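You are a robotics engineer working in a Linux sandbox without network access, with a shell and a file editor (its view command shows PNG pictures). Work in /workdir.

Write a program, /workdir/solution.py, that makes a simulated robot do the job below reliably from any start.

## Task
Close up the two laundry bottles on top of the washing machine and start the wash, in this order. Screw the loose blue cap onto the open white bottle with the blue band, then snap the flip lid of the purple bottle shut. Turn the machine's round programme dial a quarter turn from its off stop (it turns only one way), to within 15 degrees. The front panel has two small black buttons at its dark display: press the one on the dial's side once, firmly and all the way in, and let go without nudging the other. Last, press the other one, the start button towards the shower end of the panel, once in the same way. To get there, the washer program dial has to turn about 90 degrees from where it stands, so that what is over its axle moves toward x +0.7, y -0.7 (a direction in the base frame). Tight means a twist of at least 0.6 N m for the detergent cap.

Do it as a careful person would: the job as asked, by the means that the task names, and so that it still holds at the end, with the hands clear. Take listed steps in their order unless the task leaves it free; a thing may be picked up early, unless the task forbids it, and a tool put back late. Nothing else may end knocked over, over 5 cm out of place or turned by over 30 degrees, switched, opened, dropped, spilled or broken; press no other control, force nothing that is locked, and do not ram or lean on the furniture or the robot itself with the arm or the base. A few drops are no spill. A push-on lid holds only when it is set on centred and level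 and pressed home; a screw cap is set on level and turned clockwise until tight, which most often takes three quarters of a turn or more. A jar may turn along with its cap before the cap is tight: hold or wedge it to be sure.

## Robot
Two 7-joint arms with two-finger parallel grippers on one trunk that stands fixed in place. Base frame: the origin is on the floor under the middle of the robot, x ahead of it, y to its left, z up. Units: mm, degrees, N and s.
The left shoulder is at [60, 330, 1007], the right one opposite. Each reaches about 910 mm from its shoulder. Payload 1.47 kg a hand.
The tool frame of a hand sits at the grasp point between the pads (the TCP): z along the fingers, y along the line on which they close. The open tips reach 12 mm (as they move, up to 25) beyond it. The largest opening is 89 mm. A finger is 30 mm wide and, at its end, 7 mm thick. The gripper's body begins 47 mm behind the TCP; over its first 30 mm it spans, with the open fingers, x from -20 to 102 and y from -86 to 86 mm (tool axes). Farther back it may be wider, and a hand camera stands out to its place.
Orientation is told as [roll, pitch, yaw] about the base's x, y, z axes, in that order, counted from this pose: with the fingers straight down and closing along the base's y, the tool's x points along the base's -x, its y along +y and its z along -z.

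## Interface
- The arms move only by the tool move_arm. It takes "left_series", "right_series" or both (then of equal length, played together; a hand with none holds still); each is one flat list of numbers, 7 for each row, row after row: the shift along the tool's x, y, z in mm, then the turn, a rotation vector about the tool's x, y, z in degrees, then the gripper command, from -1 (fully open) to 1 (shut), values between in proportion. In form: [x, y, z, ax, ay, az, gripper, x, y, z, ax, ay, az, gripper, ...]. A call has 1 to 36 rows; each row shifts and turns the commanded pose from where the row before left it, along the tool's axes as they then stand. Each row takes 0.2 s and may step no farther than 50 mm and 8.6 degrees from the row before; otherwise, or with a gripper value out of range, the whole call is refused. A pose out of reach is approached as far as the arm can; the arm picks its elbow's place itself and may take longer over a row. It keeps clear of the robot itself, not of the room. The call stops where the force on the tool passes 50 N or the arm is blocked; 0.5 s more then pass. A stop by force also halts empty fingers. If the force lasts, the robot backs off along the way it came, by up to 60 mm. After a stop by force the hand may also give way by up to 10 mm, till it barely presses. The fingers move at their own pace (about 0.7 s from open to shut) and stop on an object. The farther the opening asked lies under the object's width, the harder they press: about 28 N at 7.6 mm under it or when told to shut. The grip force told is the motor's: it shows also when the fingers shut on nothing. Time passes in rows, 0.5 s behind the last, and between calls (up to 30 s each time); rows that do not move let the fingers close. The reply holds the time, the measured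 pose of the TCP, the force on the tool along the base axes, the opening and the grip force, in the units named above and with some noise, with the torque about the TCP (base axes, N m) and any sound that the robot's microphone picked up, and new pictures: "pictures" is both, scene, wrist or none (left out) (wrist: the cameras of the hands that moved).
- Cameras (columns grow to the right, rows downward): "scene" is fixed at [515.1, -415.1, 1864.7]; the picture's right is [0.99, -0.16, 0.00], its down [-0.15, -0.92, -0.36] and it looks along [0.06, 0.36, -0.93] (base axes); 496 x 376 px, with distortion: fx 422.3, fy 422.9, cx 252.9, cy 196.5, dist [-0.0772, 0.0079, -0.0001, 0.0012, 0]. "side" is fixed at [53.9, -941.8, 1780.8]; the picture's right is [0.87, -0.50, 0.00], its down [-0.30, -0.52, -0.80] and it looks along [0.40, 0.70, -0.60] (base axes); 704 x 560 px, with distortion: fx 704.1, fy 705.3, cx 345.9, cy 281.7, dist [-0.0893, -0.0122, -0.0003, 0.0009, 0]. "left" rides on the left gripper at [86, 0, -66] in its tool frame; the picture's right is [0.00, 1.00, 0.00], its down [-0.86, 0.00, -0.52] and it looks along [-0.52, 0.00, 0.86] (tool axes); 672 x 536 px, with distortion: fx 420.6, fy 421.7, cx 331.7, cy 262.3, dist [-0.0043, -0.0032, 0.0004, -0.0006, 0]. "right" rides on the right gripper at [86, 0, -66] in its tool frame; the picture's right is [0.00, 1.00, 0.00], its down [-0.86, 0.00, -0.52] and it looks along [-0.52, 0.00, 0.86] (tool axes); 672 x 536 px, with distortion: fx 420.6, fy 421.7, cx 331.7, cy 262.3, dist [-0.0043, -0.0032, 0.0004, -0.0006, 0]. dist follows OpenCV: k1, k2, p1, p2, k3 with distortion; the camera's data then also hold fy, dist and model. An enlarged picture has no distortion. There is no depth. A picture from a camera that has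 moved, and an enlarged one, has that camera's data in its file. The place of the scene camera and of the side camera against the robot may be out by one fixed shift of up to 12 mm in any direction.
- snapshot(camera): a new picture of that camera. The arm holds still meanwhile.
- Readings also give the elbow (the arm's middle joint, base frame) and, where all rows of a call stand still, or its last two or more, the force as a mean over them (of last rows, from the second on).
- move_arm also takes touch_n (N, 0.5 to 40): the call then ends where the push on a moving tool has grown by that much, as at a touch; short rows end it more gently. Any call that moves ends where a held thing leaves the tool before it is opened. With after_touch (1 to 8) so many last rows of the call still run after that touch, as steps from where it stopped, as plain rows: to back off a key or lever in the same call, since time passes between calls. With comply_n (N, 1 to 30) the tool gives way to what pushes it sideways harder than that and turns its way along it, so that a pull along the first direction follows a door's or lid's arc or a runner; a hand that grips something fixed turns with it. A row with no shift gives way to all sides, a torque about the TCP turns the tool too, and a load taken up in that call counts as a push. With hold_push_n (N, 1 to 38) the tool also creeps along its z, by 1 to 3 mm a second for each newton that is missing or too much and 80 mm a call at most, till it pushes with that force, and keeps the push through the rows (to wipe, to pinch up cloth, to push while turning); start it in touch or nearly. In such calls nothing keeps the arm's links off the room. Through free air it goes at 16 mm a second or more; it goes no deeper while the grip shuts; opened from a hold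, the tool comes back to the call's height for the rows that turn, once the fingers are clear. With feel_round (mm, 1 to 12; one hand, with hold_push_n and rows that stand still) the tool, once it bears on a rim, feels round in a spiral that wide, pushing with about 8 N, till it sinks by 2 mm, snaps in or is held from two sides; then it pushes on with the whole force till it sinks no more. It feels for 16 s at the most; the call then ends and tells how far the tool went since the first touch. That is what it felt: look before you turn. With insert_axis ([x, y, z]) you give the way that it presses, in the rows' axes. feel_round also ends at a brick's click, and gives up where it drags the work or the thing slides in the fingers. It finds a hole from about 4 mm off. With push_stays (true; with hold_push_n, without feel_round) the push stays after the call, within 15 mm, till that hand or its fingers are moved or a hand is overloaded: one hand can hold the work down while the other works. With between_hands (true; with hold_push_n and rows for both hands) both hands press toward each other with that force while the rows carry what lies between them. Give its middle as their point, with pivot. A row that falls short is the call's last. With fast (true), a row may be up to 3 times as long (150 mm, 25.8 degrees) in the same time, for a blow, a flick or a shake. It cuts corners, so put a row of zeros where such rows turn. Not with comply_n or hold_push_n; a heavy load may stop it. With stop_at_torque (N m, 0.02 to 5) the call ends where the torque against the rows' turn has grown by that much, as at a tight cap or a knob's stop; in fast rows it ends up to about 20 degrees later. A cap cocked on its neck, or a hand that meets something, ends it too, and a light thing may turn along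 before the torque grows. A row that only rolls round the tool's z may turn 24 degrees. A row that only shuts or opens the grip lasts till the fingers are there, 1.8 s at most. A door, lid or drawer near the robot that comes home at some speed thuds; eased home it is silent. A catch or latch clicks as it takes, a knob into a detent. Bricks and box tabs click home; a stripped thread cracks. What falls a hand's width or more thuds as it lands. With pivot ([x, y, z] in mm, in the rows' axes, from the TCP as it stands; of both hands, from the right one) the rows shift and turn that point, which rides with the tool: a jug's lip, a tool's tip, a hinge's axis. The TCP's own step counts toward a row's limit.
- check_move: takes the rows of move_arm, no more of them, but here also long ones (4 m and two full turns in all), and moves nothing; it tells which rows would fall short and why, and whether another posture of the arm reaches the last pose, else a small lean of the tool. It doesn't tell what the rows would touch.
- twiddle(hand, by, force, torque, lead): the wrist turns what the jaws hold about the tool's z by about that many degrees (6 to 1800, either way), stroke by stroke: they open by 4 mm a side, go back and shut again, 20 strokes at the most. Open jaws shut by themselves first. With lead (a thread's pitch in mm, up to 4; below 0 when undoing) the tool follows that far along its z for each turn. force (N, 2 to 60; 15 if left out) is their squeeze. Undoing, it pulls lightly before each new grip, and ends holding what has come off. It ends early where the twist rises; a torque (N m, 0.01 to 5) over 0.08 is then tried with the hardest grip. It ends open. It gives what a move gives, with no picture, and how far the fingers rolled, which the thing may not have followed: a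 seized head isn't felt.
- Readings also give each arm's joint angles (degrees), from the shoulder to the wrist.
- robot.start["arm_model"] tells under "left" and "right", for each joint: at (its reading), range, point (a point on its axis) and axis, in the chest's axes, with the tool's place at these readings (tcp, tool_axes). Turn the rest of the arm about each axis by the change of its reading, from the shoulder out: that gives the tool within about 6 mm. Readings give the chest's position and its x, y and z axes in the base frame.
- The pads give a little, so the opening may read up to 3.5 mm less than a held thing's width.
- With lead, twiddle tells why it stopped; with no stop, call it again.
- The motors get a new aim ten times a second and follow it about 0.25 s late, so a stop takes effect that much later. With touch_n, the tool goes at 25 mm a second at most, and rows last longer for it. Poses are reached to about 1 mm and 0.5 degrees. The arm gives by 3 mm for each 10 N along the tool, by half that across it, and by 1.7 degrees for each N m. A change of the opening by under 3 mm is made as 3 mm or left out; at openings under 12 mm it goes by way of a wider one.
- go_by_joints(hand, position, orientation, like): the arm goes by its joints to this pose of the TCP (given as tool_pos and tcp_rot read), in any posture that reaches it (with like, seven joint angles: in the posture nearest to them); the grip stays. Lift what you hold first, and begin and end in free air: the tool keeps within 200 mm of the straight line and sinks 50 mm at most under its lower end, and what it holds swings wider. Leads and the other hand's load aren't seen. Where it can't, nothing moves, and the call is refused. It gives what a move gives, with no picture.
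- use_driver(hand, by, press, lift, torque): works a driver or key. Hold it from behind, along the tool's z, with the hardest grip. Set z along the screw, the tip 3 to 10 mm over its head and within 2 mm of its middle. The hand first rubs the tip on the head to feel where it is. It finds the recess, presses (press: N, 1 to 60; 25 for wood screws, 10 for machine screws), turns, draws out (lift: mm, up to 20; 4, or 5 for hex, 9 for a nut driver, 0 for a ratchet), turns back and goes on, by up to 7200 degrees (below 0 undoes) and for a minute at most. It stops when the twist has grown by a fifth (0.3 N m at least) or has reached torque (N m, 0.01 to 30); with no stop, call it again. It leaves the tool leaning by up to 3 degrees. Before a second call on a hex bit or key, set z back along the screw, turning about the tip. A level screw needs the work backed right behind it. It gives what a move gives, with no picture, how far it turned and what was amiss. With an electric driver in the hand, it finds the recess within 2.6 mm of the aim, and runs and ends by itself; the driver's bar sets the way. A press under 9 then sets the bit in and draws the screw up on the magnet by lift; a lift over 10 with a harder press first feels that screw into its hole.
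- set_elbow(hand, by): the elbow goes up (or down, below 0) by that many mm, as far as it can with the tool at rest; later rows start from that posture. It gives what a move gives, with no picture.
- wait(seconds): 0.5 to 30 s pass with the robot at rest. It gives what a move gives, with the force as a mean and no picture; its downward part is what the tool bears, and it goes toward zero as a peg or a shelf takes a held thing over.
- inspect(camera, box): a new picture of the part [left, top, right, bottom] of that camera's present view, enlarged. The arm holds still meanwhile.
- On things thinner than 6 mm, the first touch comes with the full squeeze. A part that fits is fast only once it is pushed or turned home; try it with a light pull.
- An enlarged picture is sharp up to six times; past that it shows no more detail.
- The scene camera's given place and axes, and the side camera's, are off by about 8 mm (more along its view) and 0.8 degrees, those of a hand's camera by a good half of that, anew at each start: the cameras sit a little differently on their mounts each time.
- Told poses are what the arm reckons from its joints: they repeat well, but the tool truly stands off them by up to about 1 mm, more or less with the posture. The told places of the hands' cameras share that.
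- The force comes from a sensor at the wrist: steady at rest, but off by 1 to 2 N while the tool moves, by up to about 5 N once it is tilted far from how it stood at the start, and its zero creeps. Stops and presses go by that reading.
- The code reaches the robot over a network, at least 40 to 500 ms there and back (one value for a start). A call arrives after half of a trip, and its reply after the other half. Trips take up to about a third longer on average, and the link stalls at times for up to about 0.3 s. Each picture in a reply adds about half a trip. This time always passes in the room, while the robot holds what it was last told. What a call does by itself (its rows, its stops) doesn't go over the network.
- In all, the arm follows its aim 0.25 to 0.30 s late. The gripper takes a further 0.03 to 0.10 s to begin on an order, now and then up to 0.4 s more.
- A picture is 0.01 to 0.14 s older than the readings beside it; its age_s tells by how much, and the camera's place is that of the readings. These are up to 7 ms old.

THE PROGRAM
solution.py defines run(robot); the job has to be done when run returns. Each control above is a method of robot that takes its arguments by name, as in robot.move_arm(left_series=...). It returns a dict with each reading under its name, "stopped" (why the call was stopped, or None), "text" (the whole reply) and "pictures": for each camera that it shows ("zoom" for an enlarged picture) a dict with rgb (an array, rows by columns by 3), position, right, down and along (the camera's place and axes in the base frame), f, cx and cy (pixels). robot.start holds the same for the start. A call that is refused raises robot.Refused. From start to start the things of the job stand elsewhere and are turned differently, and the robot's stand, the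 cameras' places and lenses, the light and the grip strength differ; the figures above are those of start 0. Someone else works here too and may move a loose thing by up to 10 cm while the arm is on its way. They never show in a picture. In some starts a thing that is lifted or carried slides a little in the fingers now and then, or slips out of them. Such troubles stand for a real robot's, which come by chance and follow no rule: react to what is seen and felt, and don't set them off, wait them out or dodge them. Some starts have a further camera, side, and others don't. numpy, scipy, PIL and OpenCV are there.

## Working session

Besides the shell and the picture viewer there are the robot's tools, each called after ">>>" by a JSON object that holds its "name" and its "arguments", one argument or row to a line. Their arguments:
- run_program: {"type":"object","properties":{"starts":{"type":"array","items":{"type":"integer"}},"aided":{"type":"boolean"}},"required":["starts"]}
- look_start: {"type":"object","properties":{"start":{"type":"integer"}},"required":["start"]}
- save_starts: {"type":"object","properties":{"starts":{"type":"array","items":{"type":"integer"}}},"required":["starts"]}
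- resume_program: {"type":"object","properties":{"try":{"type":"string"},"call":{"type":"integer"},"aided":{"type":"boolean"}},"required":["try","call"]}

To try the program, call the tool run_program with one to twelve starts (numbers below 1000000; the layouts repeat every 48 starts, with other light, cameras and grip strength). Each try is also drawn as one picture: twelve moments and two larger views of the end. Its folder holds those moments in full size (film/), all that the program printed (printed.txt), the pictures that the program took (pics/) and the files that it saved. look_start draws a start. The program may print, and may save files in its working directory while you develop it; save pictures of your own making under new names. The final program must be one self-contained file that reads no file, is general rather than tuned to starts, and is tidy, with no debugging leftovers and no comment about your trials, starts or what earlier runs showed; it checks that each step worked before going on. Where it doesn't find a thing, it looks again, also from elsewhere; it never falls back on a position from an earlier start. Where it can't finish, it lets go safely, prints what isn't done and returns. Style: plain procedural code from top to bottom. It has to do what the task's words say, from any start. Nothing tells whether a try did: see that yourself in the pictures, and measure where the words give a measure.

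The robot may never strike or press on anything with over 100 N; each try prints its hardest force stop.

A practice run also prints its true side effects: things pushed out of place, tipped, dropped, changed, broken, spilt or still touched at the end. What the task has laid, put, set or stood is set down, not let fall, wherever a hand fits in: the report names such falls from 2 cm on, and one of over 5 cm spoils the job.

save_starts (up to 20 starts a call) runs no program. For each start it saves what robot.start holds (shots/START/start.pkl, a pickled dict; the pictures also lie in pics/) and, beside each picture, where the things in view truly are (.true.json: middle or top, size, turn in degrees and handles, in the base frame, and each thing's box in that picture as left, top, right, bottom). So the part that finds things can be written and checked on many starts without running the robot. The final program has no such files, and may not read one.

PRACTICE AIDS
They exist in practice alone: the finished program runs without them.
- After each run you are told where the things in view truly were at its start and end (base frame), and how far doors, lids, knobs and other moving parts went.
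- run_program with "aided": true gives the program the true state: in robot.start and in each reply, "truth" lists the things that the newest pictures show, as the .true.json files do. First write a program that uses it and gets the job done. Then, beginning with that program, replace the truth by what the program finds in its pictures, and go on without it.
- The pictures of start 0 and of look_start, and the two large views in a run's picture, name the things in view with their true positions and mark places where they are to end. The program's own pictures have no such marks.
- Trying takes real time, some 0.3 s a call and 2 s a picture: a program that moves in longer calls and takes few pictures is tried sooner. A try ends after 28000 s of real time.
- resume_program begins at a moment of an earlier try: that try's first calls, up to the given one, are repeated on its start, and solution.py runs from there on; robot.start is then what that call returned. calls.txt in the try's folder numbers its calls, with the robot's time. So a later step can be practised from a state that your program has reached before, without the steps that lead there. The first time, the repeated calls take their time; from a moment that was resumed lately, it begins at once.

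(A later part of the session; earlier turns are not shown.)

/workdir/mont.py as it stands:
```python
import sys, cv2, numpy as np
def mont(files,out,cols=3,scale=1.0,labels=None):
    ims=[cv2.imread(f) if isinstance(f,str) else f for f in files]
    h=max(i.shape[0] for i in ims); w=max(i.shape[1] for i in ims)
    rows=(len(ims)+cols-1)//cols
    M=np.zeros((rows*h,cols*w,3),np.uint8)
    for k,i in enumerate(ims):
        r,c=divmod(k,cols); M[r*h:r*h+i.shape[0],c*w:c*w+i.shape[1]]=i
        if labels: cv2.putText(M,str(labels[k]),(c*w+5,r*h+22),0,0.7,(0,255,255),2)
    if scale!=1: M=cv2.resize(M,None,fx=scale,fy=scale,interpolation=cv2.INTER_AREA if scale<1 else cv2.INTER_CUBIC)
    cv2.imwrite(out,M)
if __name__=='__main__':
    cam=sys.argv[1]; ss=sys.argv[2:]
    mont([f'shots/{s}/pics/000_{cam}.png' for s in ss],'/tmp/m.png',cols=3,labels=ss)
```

```bash
cd /workdir && cat p2_vision.py p3_things.py
```

```text
# ------------------------------------------------------------------ cameras

def view_of(picture, hand=None):
    """A picture with its camera (pose in the base frame), its colour channels and the depth of the arms in it."""
    pose = shift(picture["position"])
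    pose[:3, :3] = Rotation.from_matrix(np.c_[picture["right"], picture["down"], picture["along"]]).as_matrix()
    view = SimpleNamespace(pose=pose @ now.mounts.get(hand, np.eye(4)), dist=picture.get("dist", np.zeros(5)),
                           focal=np.array([picture["f"], picture.get("fy", picture["f"])]),
                           centre=np.array([picture["cx"], picture["cy"]]))
    rgb = cv2.GaussianBlur(picture["rgb"].astype(np.float32), (0, 0), 0.7)
    grey = rgb.mean(2)
    white = np.median(rgb[grey >= np.percentile(grey, 65)], axis=0)
    red, green, blue = np.moveaxis(rgb * (white.mean() / white), 2, 0)
    level = rgb.max(2) + 25
    view.channels = {"dark": -np.sqrt(grey / 128), "red": (red - np.maximum(green, blue)) / level,
                     "blue": np.clip(np.minimum(blue - red, 2.5 * (green - red)) / level, 0, 0.4) * 2,
                     "purple": np.clip(np.minimum(red - green, (blue - green) / 1.5) / level, 0, 0.2) * 4}
    view.depth = np.full(grey.shape, 1e5, np.float32)
    spheres = [body_spheres(each, joints(each)[None], opening(each)) for each in HANDS]
    seen = placed(np.linalg.inv(view.pose) @ now.washer, np.concatenate([each[0][0] for each in spheres]))
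    for centre, radius in sorted(zip(seen, np.concatenate([each[1] for each in spheres])), key=lambda s: -s[0][2]):
        if centre[2] > 2 * radius:
            pixel = tuple(int(value) for value in pixels_of(view, centre))
            cv2.circle(view.depth, pixel, int(view.focal[0] * radius / centre[2]), float(centre[2] - radius), -1)
    return view


def pixels_of(view, seen):
    """Pixels of points that are given in the camera's own axes."""
    k1, k2, p1, p2, k3 = view.dist
    x, y = (np.clip(seen[..., axis] / np.maximum(seen[..., 2], 1.0), -1.3, 1.3) for axis in (0, 1))
    square = x * x + y * y
    swell = 1 + square * (k1 + square * (k2 + square * k3)) + 2 * p1 * y + 2 * p2 * x
    return np.stack([x * swell + p2 * square, y * swell + p1 * square], -1) * view.focal + view.centre


def from_camera(view, pose):
    return np.linalg.inv(view.pose) @ now.washer @ pose


def project(view, pose, points):
    return pixels_of(view, placed(from_camera(view, pose), points))


def eye(view, pose):
    """The camera's place in the frame of a thing."""
    return np.linalg.inv(from_camera(view, pose))[:3, 3]


def lookup(view, channel, seen):
    """The channel's values at points in the camera's axes; not a number where they are hidden or out of view."""
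    column, row = np.moveaxis(np.rint(pixels_of(view, seen)).astype(int), -1, 0)
    height, width = view.depth.shape
    inside = (column >= 3) & (column < width - 3) & (row >= 3) & (row < height - 3) & (seen[..., 2] > 20)
    column, row = column * inside, row * inside
    return np.where(inside & (view.depth[row, column] > seen[..., 2]), view.channels[channel][row, column], np.nan)


# ------------------------------------------------------------------ fitting models to pictures

def standing(places, height):
    """Upright poses from rows of x, y and turn."""
    poses = np.tile(shift((0, 0, height)), (len(places), 1, 1))
    poses[:, :2, 3] = places[:, :2]
    poses[:, :3, :3] = Rotation.from_euler("z", places[:, 2], degrees=True).as_matrix()
    return poses


def contrast(views, poses, probes):
    """How well a model fits at each pose. Each probe is a channel, points that are high in it,
    as many points that are low in it, a weight, and the side from which it shows (or None)."""
    total = np.zeros(len(poses))
    for view in views:
        frames = from_camera(view, poses).astype(np.float32)
        eyes = -np.einsum("nji,nj->ni", frames[:, :3, :3], frames[:, :3, 3])
        for channel, high, low, weight, side in probes:
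            seen = np.float32([high, low])[:, None] @ frames[:, :3, :3].transpose(0, 2, 1) + frames[:, None, :3, 3]
            steps = np.tanh(4 * np.subtract(*lookup(view, channel, seen)))
            if side is not None:
                steps *= ((eyes[:, None] - high) * side).sum(-1) > 40
            total += weight * np.nan_to_num(steps).mean(1)
    return total


def search(views, places, height, probes, spread, count=3):
    """The few best, distinct upright poses for a model near the given places (x, y, turn)."""
    def scores_at(some):
        return np.concatenate([contrast(views, standing(part, height), probes)
                               for part in np.array_split(some, 1 + len(some) // 4000)])

    scores = scores_at(places)
    best = np.argsort(-scores)[:80]
    places, scores = places[best], scores[best]
    for scale in (0.6, 0.5, 0.35, 0.25, 0.15):
        tried = places + scale * np.array(spread) * now.random.normal(size=(12, *places.shape))
        tried[0] = places
        scores = scores_at(tried.reshape(-1, 3)).reshape(12, -1)
        places, scores = tried[scores.argmax(0), np.arange(len(places))], scores.max(0)
    found = []
    for pose in standing(places[np.argsort(-scores)], height):
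        if all(np.abs(placed(pose, 30 * X) - placed(other, 30 * X)).max() > 15 for other in found):
            found.append(pose)
    return found[:count]


def line(first, last, count):
    return np.linspace(first, last, count)


def edge_along(view, pose, channel, points, inward):
    """An edge along a run of points, with the channel high on the side towards which inward leads."""
    pixels = project(view, pose, points)
    along = np.gradient(pixels, axis=0)
    normals = along[:, ::-1] * (1, -1) / (np.linalg.norm(along, axis=1, keepdims=True) + 1e-9)
    normals *= np.sign(((pixels - project(view, pose, points + inward)) * normals).sum(1, keepdims=True))
    return channel, points, normals


def silhouette(view, pose, channel, solid, behind=(), count=60):
    """The edge round a convex solid, with the channel high inside, but for the parts that overlap other solids."""
    pixels = project(view, pose, solid)
    hull = cv2.convexHull(pixels.astype(np.float32), returnPoints=False)[:, 0]
    hull = np.r_[hull, hull[0]]
    length = np.r_[0, np.cumsum(np.linalg.norm(np.diff(pixels[hull], axis=0), axis=1))]
    points = np.stack([np.interp(np.linspace(0, length[-1], count, endpoint=False), length, column)
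                       for column in solid[hull].T], 1)
    _, points, normals = edge_along(view, pose, channel, points, 0.05 * (solid.mean(0) - points))
    free = np.ones(count, bool)
    for other in behind:
        border = cv2.convexHull(project(view, pose, other).astype(np.float32))
        free &= [cv2.pointPolygonTest(border, tuple(pixel), True) < -3 for pixel in project(view, pose, points)]
    return channel, points[free], normals[free]


def find_edges(view, pose, channel, points, normals, reach):
    """Look across an edge, up to reach pixels each way, for the steepest fall of the channel.
    Returns the points in view, their normals, the edge's pixels and whether it is distinct there."""
    visible = ~np.isnan(lookup(view, channel, placed(from_camera(view, pose), points)))
    points, normals, offsets = points[visible], normals[visible], np.arange(-reach - 1, reach + 1.1, 0.25)
    across = project(view, pose, points)[:, None] + offsets[:, None] * normals[:, None]
    values = map_coordinates(view.channels[channel], [across[..., 1], across[..., 0]], order=1, mode="nearest")
    fall, offsets = values[:, :-8] - values[:, 8:], offsets[4:-4]
    peak = (fall * np.exp(-0.7 * (offsets / reach) ** 2)).argmax(1)
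    height = fall[np.arange(len(peak)), peak]
    weights = np.clip(fall - 0.6 * height[:, None], 0, None) * (np.abs(offsets - offsets[peak, None]) <= 2) + 1e-9
    offset = (weights * offsets).sum(1) / weights.sum(1)
    return points, normals, project(view, pose, points) + offset[:, None] * normals, height > 0.035


def align(view, pose, outline, doubt, reach, least_seen=0.3):
    """Move a model till its outline lies on the edges in a view. doubt tells how far off it may be in each of its
    three shifts and three turns, reach how far (mm) to look. Returns the pose and the share of the outline
    in view that was met; at least the part least_seen of the outline counts as in view."""
    def moved(values):
        change = shift(values[:3] * doubt[:3])
        change[:3, :3] = Rotation.from_rotvec(values[3:6] * doubt[3:], degrees=True).as_matrix()
        return pose @ change

    def misses(values):
        return ((project(view, moved(values), points) - pixels) * normals).sum(1) + 0.3 * values[6]

    values = np.zeros(7)
    for part in (1, 0.6, 0.3, 0.15, 0):
        guess = moved(values)
        edges, camera = outline(view, guess), eye(view, guess)
        distance = np.median(np.concatenate([[300], *(np.linalg.norm(edge[1] - camera, axis=1) for edge in edges)]))
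        found = [find_edges(view, guess, *edge, np.clip(part * reach * view.focal[0] / distance, 2.5, 50))
                 for edge in edges]
        points, normals, pixels, distinct = (np.concatenate(column) for column in zip(*found))
        values = least_squares(lambda v: np.r_[np.arctan(misses(v)[distinct] / (1 + 4 * part)), v], values, ftol=1e-4).x
    met = distinct & (np.abs(misses(values)) < 1.6)
    return moved(values), met.sum() / max(len(met), least_seen * sum(len(edge[1]) for edge in edges), 20)


# ------------------------------------------------------------------ the hands' cameras and the washer

def calibrate(hand, picture):
    """Find how a hand's camera really sits on its mount, from its open fingers wherever they had a bright ground."""
    now.brightest[hand] = np.maximum(now.brightest.get(hand, 0), picture["rgb"].mean(2, np.float32))
    view = view_of(picture)
    view.pose, view.depth = now.washer, np.full(view.depth.shape, np.inf)
    view.channels = {"dark": -cv2.GaussianBlur(now.brightest[hand], (0, 0), 0.3) / 400}
    runs = [(line(first, last, count) * (1, side, 1), (5, 47 * side, -5))
            for side in (1, -1) for first, last, count in FINGER_EDGES]
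    runs = [(placed(np.linalg.inv(MOUNT), run), placed(np.linalg.inv(MOUNT), middle)) for run, middle in runs]

    def outline(_, pose):
        return [edge_along(view, pose, "dark", run, 0.05 * (middle - run)) for run, middle in runs]

    probes = [("dark", points - np.c_[normals, np.zeros(len(points))] * 1.5,
               points + np.c_[normals, np.zeros(len(points))] * 1.5, len(points), None)
              for _, points, normals in outline(view, np.eye(4))]
    guesses = np.array([shift(each) for each in np.mgrid[-18:19:2, -18:19:2, -30:31:3].reshape(3, -1).T])
    rough = guesses[contrast([view], guesses, probes).argmax()]
    pose, met = align(view, rough, outline, (2.2, 2.2, 5, 0.28, 0.28, 0.28), 3)
    if met > now.mount_fit[hand]:
        now.mounts[hand], now.mount_fit[hand] = np.linalg.inv(pose), met


def snapshot(hand):
    picture = call("snapshot", camera=hand)["pictures"][hand]
    if now.mount_fit[hand] < 0.97 and opening(hand) > FULL_OPENING - 0.6:
        calibrate(hand, picture)
    return view_of(picture, hand)


def display_sides(count):
    (left, right), (low, high) = DISPLAY
    return [(line((left, 0, low + 4), (left, 0, high - 4), count // 2), X),
            (line((right, 0, low + 4), (right, 0, high - 4), count // 2), -X),
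            (line((left + 4, 0, low), (right - 4, 0, low), count), Z),
            (line((left + 4, 0, high), (right - 4, 0, high), count), -Z)]


def top_sides(count):
    left, right = TOP_SIDES
    return [(line((left, 20, TOP), (left, TOP_DEPTH - 30, TOP), count), X),
            (line((right, 20, TOP), (right, TOP_DEPTH - 30, TOP), count), -X),
            (line((left + 20, 0, TOP), (right - 20, 0, TOP), 2 * count), Y)]


def washer_probes(gap):
    """The top is brighter than what lies round it; the display and the door's ring are darker."""
    spokes = ring(np.zeros(3), 1, X, Z, 10)
    return [("dark", np.concatenate([run - gap * inward for run, inward in top_sides(4)]),
             np.concatenate([run + gap * inward for run, inward in top_sides(4)]), 1.5, None),
            ("dark", np.concatenate([run + gap * inward for run, inward in display_sides(4)]),
             np.concatenate([run - min(gap, 12) * inward for run, inward in display_sides(4)]), 0.7, -Y),
            ("dark", (0, -38, 495) + 200 * spokes, (0, -45, 495) + 165 * spokes, 0.5, -Y)]


def display_outline(view, pose):
    return [edge_along(view, pose, "dark", run, inward) for run, inward in display_sides(20)]


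def panel_outline(view, pose):
    """The display, and the far half of the dial's rim; its near half mirrors the room."""
    dial = np.concatenate([ring(DIAL + depth * Y, radius, X, Z) for depth, radius in DIAL_SECTIONS])
    channel, points, normals = silhouette(view, pose, "dark", dial, count=80)
    far = (points - DIAL) @ unit((eye(view, pose) - DIAL) * (1, 0, 1)) < 0
    return [(channel, points[far], normals[far]), *display_outline(view, pose)]


def washer_outline(view, pose):
    sides = [edge_along(view, pose, "dark", run, -inward) for run, inward in top_sides(20)[:2]]
    return sides + (display_outline(view, pose) if eye(view, pose)[1] < -100 else [])


def find_washer(views):
    """Returns the washer's pose in the present frame and how well it fits."""
    x, y, facing = np.mgrid[200:1000:40, -800:801:40, 0:360:8].reshape(3, -1)
    in_front = y * np.cos(np.radians(facing)) - x * np.sin(np.radians(facing)) > 100
    places = np.c_[x, y, facing][in_front & (np.hypot(x, y) < 1000)].astype(float)
    rough = search(views, places, 0, washer_probes(25), (40, 40, 8), 12)
    places = np.array([(pose[0, 3], pose[1, 3], np.degrees(np.arctan2(pose[1, 0], pose[0, 0]))) for pose in rough])
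    pose = search(views, np.repeat(places, 6, 0), 0, washer_probes(9), (14, 14, 2.5), 1)[0]
    return pose, contrast(views, pose[None], washer_probes(9))[0]


# ------------------------------------------------------------------ the things on the washer

def drum(radius, low, high):
    return np.r_[ring(low * Z, radius), ring(high * Z, radius)]


def cap_outline(view, pose):
    return [silhouette(view, pose, "blue", drum(CAP_RADIUS, 0.5, CAP_HEIGHT - 0.5))]


def mouth_outline(view, pose):
    rim, way = ring(MOUTH_HEIGHT * Z, MOUTH_RADIUS), unit(eye(view, pose) - MOUTH_HEIGHT * Z)
    return [silhouette(view, pose, "dark", rim, count=40)] if way[2] > 0.2 else []


def label_outline(view, pose):
    """The lower edge and the sides of the white bottle's blue band, and the upper edge of its blue stripe."""
    camera = eye(view, pose)
    half = np.arccos(BOTTLE_RADIUS / max(np.hypot(*camera[:2]), 50))
    angles = np.arctan2(camera[1], camera[0]) + half * np.linspace(-1, 1, 20)
    arc = BOTTLE_RADIUS * np.c_[np.cos(angles), np.sin(angles), 0 * angles]
    slant = (np.hypot(*camera[:2]) - BOTTLE_RADIUS) / np.linalg.norm(camera - BAND[0] * Z)
    edges = [edge_along(view, pose, "blue", arc[2:-2] + BAND[0] * Z, Z)] if slant > 0.2 else []
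    if unit(camera - STRIPE * Z)[2] < 0.85:
        edges += [edge_along(view, pose, "blue", line(end + BAND[0] * Z, end + BAND[1] * Z, 6), -unit(end))
                  for end in arc[[0, -1]]] + [edge_along(view, pose, "blue", arc[2:-2] + STRIPE * Z, -Z)]
    return edges


def bottle_outline(view, pose):
    if now.cap_height is None:
        return label_outline(view, pose) + mouth_outline(view, pose)
    return label_outline(view, pose) + [silhouette(view, pose, "blue", drum(CAP_RADIUS, 0.5, CAP_HEIGHT - 0.5)
                                                   + now.cap_height * Z)]


def lid_pose(angle):
    return turn(X, -angle, HINGE)


def purple_solids(angle):
    """Body, collar and lid of the purple bottle, with the lid open by an angle."""
    spokes = ring(np.zeros(3), 1)
    return [np.concatenate([spokes * (wide, deep, 0) + height * Z for height, wide, deep in PURPLE_SECTIONS]),
            drum(COLLAR_RADIUS, *COLLAR), placed(lid_pose(angle), drum(COLLAR_RADIUS, *LID))]


def purple_outline(view, pose):
    body, collar, lid = purple_solids(now.lid_angle)
    channel, points, normals = silhouette(view, pose, "purple", body, [collar, lid], 50)
    above_label = points[:, 2] > PURPLE_SECTIONS[0][0] + 2
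    return [(channel, points[above_label], normals[above_label]),
            silhouette(view, pose, "purple", collar, [body, lid], 50),
            silhouette(view, pose, "purple", lid, [body, collar], 50)]


def cap_probes(height):
    return [("blue", ring((height + CAP_HEIGHT) * Z, 13, count=10), ring((height + 14) * Z, 36, count=10), 1, None)]


def bottle_probes():
    spokes = ring(np.zeros(3), 1, count=12)
    band = [("blue", BOTTLE_RADIUS * spokes + 28 * Z, BOTTLE_RADIUS * spokes + height * Z, 1.5, spokes)
            for height in (6, 62)]
    if now.cap_height is not None:
        return band + cap_probes(now.cap_height)
    return band + [("dark", 8 * spokes + MOUTH_HEIGHT * Z, 27 * spokes + MOUTH_HEIGHT * Z, 0.7, Z)]


def purple_probes():
    body, collar, lid = purple_solids(now.lid_angle)
    middle = 175 * Z
    return [("purple", middle + 0.7 * (body[48::12] - middle), middle + 1.5 * (body[48::12] - middle), 1, None),
            ("purple", lid.mean(0) + 0.5 * (lid[::12] - lid.mean(0)), lid.mean(0) + 1.9 * (lid[::12] - lid.mean(0)),
             0.6, None)]


def sight(name, view):
    """The pose of a thing as the view shows it, or None. It is sought where it was, then all over the top."""
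    if name == "panel":
        pose, met = align(view, now.things[name], panel_outline, (2, 0.4, 2, 0, 0, 0.1), 6)
        return pose if met > 0.6 else None
    outline, probes, turns = {"cap": (cap_outline, cap_probes(0), [0]), "bottle": (bottle_outline, bottle_probes(), [0]),
                              "purple": (purple_outline, purple_probes(), range(0, 360, 30))}[name]
    doubt = (10, 10, 1, 0, 0, 5 * (len(turns) > 1))
    if name in now.things:
        pose, met = align(view, now.things[name], outline, doubt, 10)
        if met > 0.7:
            return raised(pose, TOP - pose[2, 3])
    places = np.stack(np.meshgrid(np.arange(*TOP_SIDES, 12), np.arange(10, TOP_DEPTH, 12), turns), -1).reshape(-1, 3)
    fits = [align(view, rough, outline, doubt, 10, 0.9)
            for rough in search([view], places, TOP, probes, (12, 12, 30 * (len(turns) > 1)))]
    for pose, met in sorted(fits, key=lambda fit: -fit[1]):
        if met > 0.6 and TOP_SIDES[0] < pose[0, 3] < TOP_SIDES[1] and 0 < pose[1, 3] < TOP_DEPTH + 20:
            return raised(pose, TOP - pose[2, 3])
    return None


def look(hand, name):
    """Look with a hand's camera and note the pose of the named thing, and of any other that has been moved.
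    Returns whether the named one was seen."""
    now.view = snapshot(hand)
    seen = {each: sight(each, now.view) for each in {*now.things} - {"panel"} | {name}}
    for each, pose in seen.items():
        if pose is not None and (each == name or apart(pose[:3, 3], now.things[each][:3, 3]) > 15):
            now.things[each] = pose
    return seen[name] is not None


def viewpoint(target, heading, dip, distance):
    """The tool pose from which a hand's camera has the target just above the fingers."""
    return aimed(target, heading, dip) @ shift((0.45 * (distance + 66) - 86, 0, -distance))


def viewpoints(hands):
    """Take a hand from one place to the next that overlooks the washer, and give the view from each."""
    for headings, dip, distance in (((10, 25), 21, 480), ((55, 70), 25, 430), ((20, 50, 80), 50, 350),
                                    ((-25, -10), 25, 430), ((85, 100), 15, 400)):
        routes = [[viewpoint((20, 120, TOP + 110), heading, dip + more, distance - less)]
                  for heading in headings for more in (0, 8) for less in (0, 60)]
        try:
            yield snapshot(enter(choose_among(hands, routes, least=25)).hand)
        except Trouble:
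            continue


def survey(names, hands=HANDS):
    """Find the named things anew. One that is not found stays an obstacle where it was last seen."""
    before = {name: now.things.pop(name) for name in names if name in now.things}
    for view in viewpoints(hands):
        for name in names:
            pose = None if name in now.things else sight(name, view)
            if pose is not None:
                now.things[name] = pose
        if all(name in now.things for name in names):
            return
    missing, now.things = [name for name in names if name not in now.things], before | now.things
    raise Trouble("not found: " + ", ".join(missing))


def find_everything():
    now.washer = find_washer([view_of(picture, camera) for camera, picture in now.robot.start["pictures"].items()])[0]
    for view in viewpoints(HANDS):
        rough = search([view], now.random.normal(0, (20, 20, 2), (400, 3)), 0, washer_probes(9), (14, 14, 2.5), 1)[0]
        pose, met = align(view, rough, washer_outline, (15, 15, 0, 0, 0, 2), 15, 0.6)
        if met > 0.55:
            now.washer = now.washer @ pose
            seen = {name: sight(name, view) for name in ("bottle", "cap", "purple")}
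            now.things = {name: pose for name, pose in seen.items() if pose is not None}
            if len(now.things) < len(seen):
                survey([name for name in seen if name not in now.things])
            return
    raise Trouble("not found: washer")


def find_panel():
    """Look at the panel from close by, and set the washer's frame by it."""
    for target, dips in (((150, 0, 783), (0, 10)), ((110, 0, 783), (20, 30))):
        ways = [(heading, dip, distance) for heading in range(0, 51, 10) for dip in dips for distance in (170, 220)]
        plan = enter(choose_among(HANDS, [[viewpoint(target, *way)] for way in ways],
                                  [0.3 * heading + 0.05 * distance for heading, _, distance in ways], least=15))
        pose, met = align(snapshot(plan.hand), np.eye(4), panel_outline, (8, 8, 2, 0, 0, 0.7), 16, 0.7)
        if met > 0.7:
            now.washer = now.washer @ pose
            now.things = {name: np.linalg.inv(pose) @ each for name, each in now.things.items()} | {"panel": np.eye(4)}
            return
    raise Trouble("not found: panel")
```

```bash
cd /workdir && cat dbg.py off.py exp_head.py show.py t31.py; ls runs | tail -30
```

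```text
# ---- development logging (not part of the final program)
import pickle as _pk, time as _tm, sys as _sys
np.set_printoptions(precision=1, suppress=True, linewidth=200)
_n = [0]; _truth = {}; _robot_true = [None]
def true_frame(things):
    dial = [t for t in things if t["name"] == "washer program dial"]
    if not dial: return None
    n = unit(dial[0]["axis"]); T = np.eye(4); T[:3, 0] = n[1], -n[0], 0; T[:3, 1] = n; T[:2, 3] = dial[0]["pivot"][:2]
    return T
def _note(things):
    out = []
    for t in things or []:
        if any(k in t["name"] for k in ("detergent", "wool", "washer")) and t["centre"][2] < 1350:
            v = (tuple(t["centre"]), t.get("yaw"), t.get("tilt"), t.get("now")); old = _truth.get(t["name"])
            if old is not None and old != v and (np.abs(np.subtract(old[0], v[0])).max() > 1 or old[2:] != v[2:] or abs((old[1] or 0) - (v[1] or 0)) > 2):
                out.append("%s%s%s" % (t["name"].replace("detergent ", "").replace("washer ", ""), placed(to_washer(), t["centre"]).round(0), [x for x in v[1:] if x is not None]))
            _truth[t["name"]] = v
    if out: print("   TRUE", " ".join(out))
    if _robot_true[0] is None and things: _robot_true[0] = true_frame(things)
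_plain_call = call
def call(control, **arguments):
    if _n[0] == 0: _note(now.robot.start.get("truth")); _pk.dump(now.robot.start, open("start.pkl", "wb"))
    r = _plain_call(control, **arguments)
    _n[0] += 1
    hands = [h for h in HANDS if h + "_series" in arguments or arguments.get("hand") == h]
    opts = {k: v for k, v in arguments.items() if not k.endswith("series") and k not in ("position", "orientation", "like", "hand", "insert_axis")}
    if control not in ("go_by_joints", "snapshot") or r["stopped"]:
        f = _sys._getframe(1); names = []
        while f and f.f_code.co_name != "run": names.append(f.f_code.co_name); f = f.f_back
        msg = "#%d t%.0f %s %s" % (_n[0], r["time"], "/".join([x for x in names[::-1] if x not in ("play", "glide", "move", "<lambda>", "<genexpr>", "enter")][-2:]), opts or "")
        for h in hands:
            msg += " %s p%s F%s Tz%.2f w%.1f" % (h[0], tool(h)[:3, 3], force(h), torque(h)[2], opening(h))
        print(msg, r["heard"], "STOP " + str(r["stopped"])[:90] if r["stopped"] else "")
    if r.get("pictures"):
        _pk.dump(dict(r, washer=now.washer, things=dict(now.things), mounts=dict(now.mounts), cap_height=now.cap_height, lid_angle=now.lid_angle, holding=dict(now.holding)), open("s%03d.pkl" % _n[0], "wb"))
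    if control != "go_by_joints": _note(r.get("truth"))
    return r
_plain_sight, _plain_align, _last = sight, align, [0]
def align(*a, **k):
    r = _plain_align(*a, **k); _last[0] = max(_last[0], r[1]); return r
def sight(name, view):
    _last[0] = 0; p = _plain_sight(name, view)
    key = {"bottle": "detergent bottle", "cap": "detergent cap", "purple": "wool wash"}.get(name)
    err = ""
    if p is not None and key in _truth: err = " err%s" % ((p[:3, 3] - placed(to_washer(), _truth[key][0]))[:2])
    if p is not None and name == "panel" and _robot_true[0] is not None:
        E = np.linalg.inv(_robot_true[0]) @ now.washer @ p; err = " err dial%s start%s" % (placed(E, DIAL) - DIAL, placed(E, BUTTONS["start"]) - BUTTONS["start"])
    if p is not None or _last[0] > 0.4: print("   see#%d %s %.2f %s%s" % (_n[0], name, _last[0], "none" if p is None else "%s yaw%.1f" % (p[:3, 3], np.degrees(np.arctan2(p[1, 0], p[0, 0]))), err))
    return p
_plain_go = go_to
def go_to(plan):
    n, t = _n[0], _tm.process_time(); ok = _plain_go(plan); z = plan.route[0][:3, 2]
    print("   go %s %s head%.0f dip%.0f gap%.0f res%.0f score%.0f calls%d cpu%.1f" % (plan.hand, ok, np.degrees(np.arctan2(z[0], z[1])), np.degrees(np.arcsin(np.clip(-z[2], -1, 1))), plan.gap, plan.reserve, plan.score, _n[0] - n, _tm.process_time() - t))
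    return ok
_plain_find = find_everything
def find_everything():
    _plain_find()
    if _robot_true[0] is not None:
        E = np.linalg.inv(_robot_true[0]) @ now.washer; print("washer err", E[:3, 3], "%.2f" % np.degrees(np.arctan2(E[1, 0], E[0, 0])), {h: round(now.mount_fit[h], 2) for h in HANDS})
_plain_panel = find_panel
def find_panel():
    _plain_panel()
    if _robot_true[0] is not None:
        E = np.linalg.inv(_robot_true[0]) @ now.washer; print("panel err dial%s start%s" % (placed(E, DIAL) - DIAL, placed(E, BUTTONS["start"]) - BUTTONS["start"]), "%.2f" % _last[0])
_plain_cih = cap_in_hand
def cap_in_hand(hand, guess):
    _last[0] = 0; p = _plain_cih(hand, guess); d = np.linalg.inv(guess) @ p
    print("in hand %.2f" % _last[0], d[:3, 3], "tilt %.1f" % np.degrees(np.arcsin(d[0, 2]))); return p
_plain_pointer = pointer_angle
def pointer_angle():
    a = _plain_pointer(); print("pointer %.1f" % a); return a
_plain_digits, _dig = digits, [None]
def digits():
    d = _plain_digits()
    if _dig[0] is not None: print("digits change %.2f hidden %.2f" % (np.mean(np.abs(d - _dig[0]) > 0.4), np.isnan(d).mean()))
    _dig[0] = d; return d
_plain_run = run
def run(robot):
    import io, contextlib, traceback
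    with open("log.txt", "w") as f, contextlib.redirect_stdout(f):
        try: _plain_run(robot)
        except Exception: print("CRASH", traceback.format_exc())
    lines = open("log.txt").read().split("\n"); print("\n".join(l[:200] for l in lines if l.startswith(("Trouble", "Not done", "All done", "CRASH"))))
# offline harness
import time, sys
from dev import load, frame
import glob,pickle
for _f in sorted(glob.glob('/workdir/p[0-9]*.py')): exec(compile(open(_f).read(),_f,'exec'))
np.set_printoptions(precision=1,suppress=True,linewidth=170)
def setup(s):
    d,th=load(s); begin(SimpleNamespace(start=d)); now.reading=dict(d); now.washer=frame(th)
    now.things={'bottle':shift(np.r_[placed(to_washer(),th['detergent bottle']['centre'])[:2],850]),'cap':shift([-46.7,96.2,850.]),'purple':shift([93.3,166,850.])}
    return d,th
def put(hand,q,width=None):
    P=now.washer@tool_poses(hand,q)[0]@turn(Y,180)
    now.reading[hand+'_joint angles']=list(q); now.reading[hand+'_tool_pos']=list(P[:3,3]); now.reading[hand+'_tcp_rot']=list(Rotation.from_matrix(P[:3,:3]).as_euler('xyz',degrees=True))
    if width is not None: now.reading[hand+'_grip_width']=width
def why(hand,q,width=None,touch=(),ignore=(),n=4):
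    centres,radii,links=body_spheres(hand,np.atleast_2d(q),opening(hand) if width is None else width); c=centres[0]; out=[]
    for name,low,high,r in FURNITURE+loose_things():
        if name in ignore: continue
        g=box_distance(c,low,high)-r-radii; g[links==0]=999
        if name in touch: g[:PAD_SPHERES]=999
        out.append((round(g.min(),1),name,int(g.argmin()),int(links[g.argmin()])))
    for k,(low,high,r) in enumerate(TRUNK):
        g=box_distance(placed(now.washer,c),low,high)-r-10-radii; g[links==0]=999; out.append((round(g.min(),1),'trunk%d'%k,int(g.argmin()),int(links[g.argmin()])))
    o=other_hand(hand); oc,orr,_=body_spheres(o,joints(o)[None],opening(o)); g=sphere_gaps(c,radii,oc[0],orr)-15; out.append((round(g.min(),1),'other',int(g.min(1).argmin()),int(links[g.min(1).argmin()])))
    hand_end=(links==6)&(np.arange(len(links))>=PAD_SPHERES//2)
    for k,(far,near,spare) in enumerate(((links>=4,links<=1,10),(links==6,(links==2)|(links==3),5),(hand_end&(radii<30),links==4,-10))):
        out.append((round(sphere_gaps(c[far],radii[far],c[near],radii[near]).min()-spare,1),'self%d'%k))
    return [tuple(float(x) if isinstance(x,np.floating) else x for x in o) for o in sorted(out,key=lambda o:o[0])[:n]]
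from dev import grid
from mont import mont
def orth(v,o,a,b,na,nb,step,every=20):
    A,B=np.meshgrid(np.arange(na)*step,np.arange(nb)*step)
    P=np.array(o,float)+A[...,None]*np.array(a,float)+B[...,None]*np.array(b,float)
    uv=project(v,np.eye(4),P).astype(np.float32); im=cv2.remap(v.rgb,uv[...,0],uv[...,1],cv2.INTER_CUBIC)
    i=int(np.abs(a).argmax()); j=int(np.abs(b).argmax())
    return grid(im,o[i],o[j],a[i],b[j],step,every)
def snap(run,n):
    r=pickle.load(open(glob.glob(f'/workdir/runs/{run}*')[0]+f'/s{n:03d}.pkl','rb')); return r

_vo=view_of
def view_of(p,hand=None):
    v=_vo(p,hand); v.rgb=p['rgb']; return v
def yaw(P): return np.degrees(np.arctan2(P[1,0],P[0,0]))

def restore(run,n,s=None):
    """state of a logged snapshot"""
    folder=glob.glob(f'/workdir/runs/{run}*')[0]; r=snap(run,n)
    d=pickle.load(open(folder+'/start.pkl','rb')) if os.path.exists(folder+'/start.pkl') else load(int(folder.split('start')[-1]))[0]
    begin(SimpleNamespace(start=d))
    if 'mounts' in r: now.mounts=r['mounts']
    now.reading=r; now.washer=r['washer']; now.things={k:p for k,p in r['things'].items() if np.shape(p)==(4,4)}; now.cap_height=r.get('cap_height'); now.lid_angle=r.get('lid_angle',120)
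    now.holding=r.get('holding',now.holding); cam=list(r['pictures'])[0]; return view_of(r['pictures'][cam],cam)
import os
def overlay(v,pose,outline,scale=2,crop=True,pad=25):
    im=cv2.resize(np.ascontiguousarray(v.rgb[...,::-1]),None,fx=scale,fy=scale,interpolation=cv2.INTER_CUBIC); allp=[]
    for ch,pts,n in outline(v,pose):
        if not len(pts): continue
        pts,n,px,ok=find_edges(v,pose,ch,pts,n,2.5); pr=project(v,pose,pts); allp+=list(pr)
        for p,q,o in zip(pr,px,ok):
            good=o and np.linalg.norm(p-q)<1.6
            cv2.circle(im,tuple(np.round((p+.5)*scale-.5).astype(int).tolist()),1,(0,255,0) if good else (0,0,255),-1)
    if crop and allp:
        a=np.array(allp); lo=np.maximum(a.min(0)-pad,0)*scale; hi=(a.max(0)+pad)*scale; im=im[int(lo[1]):int(hi[1]),int(lo[0]):int(hi[0])]
    return im
import numpy as np
from scipy.spatial.transform import Rotation as R
np.set_printoptions(precision=1, suppress=True)
S={}
def rot(r,h='left'): return R.from_euler('xyz',r[h+'_tcp_rot'],degrees=True).as_matrix()@np.diag([-1,1,-1.])
def show(tag,r,h='left'):
    S['r']=r; t=''
    for x in r.get('truth') or []:
        if x['name'] in('detergent cap','detergent bottle'): t+=f" {x['name'][10:]}{np.array(x['centre'])} y{x.get('yaw')} t{x.get('tilt')}"
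    print(tag,np.array(r[h+'_tool_pos']),'F',np.array(r[h+'_ft_force']),'T',r[h+'_ft_torque'],'w',r[h+'_grip_width'],t,r.get('heard',''),(r.get('stopped') or '')[:110])
    return r
def go(robot,tag,d,n=1,g=1,h='left',**o):
    v=rot(S['r'],h).T@np.array(d,float)/n
    return show(tag,robot.move_arm(**{h+'_series':[float(x) for _ in range(n) for x in (*v,0,0,0,g)]},**o),h)
import sys,pickle,glob,os,numpy as np
from mont import mont
run=glob.glob('runs/'+sys.argv[1]+'*')[0]; cols=int(sys.argv[2]); scale=float(sys.argv[3]); names=sys.argv[4:] or sorted(os.path.basename(f)[1:-4] for f in glob.glob(run+'/s*.pkl'))
ims=[];lab=[]
for n in names:
    r=pickle.load(open(f'{run}/s{int(n):03d}.pkl','rb'))
    for k,p in r['pictures'].items(): ims.append(np.ascontiguousarray(p['rgb'][...,::-1])); lab.append(f'{n} {k}')
mont(ims,'/tmp/m.png',cols=cols,labels=lab,scale=scale)
from off import *
ims=[];lab=[]
for run,n in [('021_start3035',x) for x in (57,61,63,101,103,105,39,41,43)]+[('020_start12',25),('020_start12',27),('020_start3',41)]:
    try: v=restore(run,n)
    except Exception as e: continue
    p=sight('cap',v)
    if p is None: continue
    c=project(v,p,[11*Z])[0]; r=int(np.abs(project(v,p,drum(21,0,22))-c).max()*1.3); x,y=c.astype(int)
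    ims.append(cv2.resize(np.ascontiguousarray(v.rgb[max(y-r,0):y+r,max(x-r,0):x+r,::-1]),(240,240),interpolation=cv2.INTER_CUBIC)); lab.append(f'{run[9:]} {n}')
mont(ims,'/tmp/m.png',cols=6,labels=lab,scale=1)
014_start14
015_start14
016_start14
017_start14
018_start14
019_start1
019_start22
019_start3
019_start8
020_start0
020_start1
020_start12
020_start2
020_start21
020_start22
020_start3
020_start31
020_start4
020_start40
020_start45
020_start7
021_start1001
021_start2018
021_start3035
021_start4052
021_start5069
021_start6086
021_start7103
021_start8120
022_start3035
```

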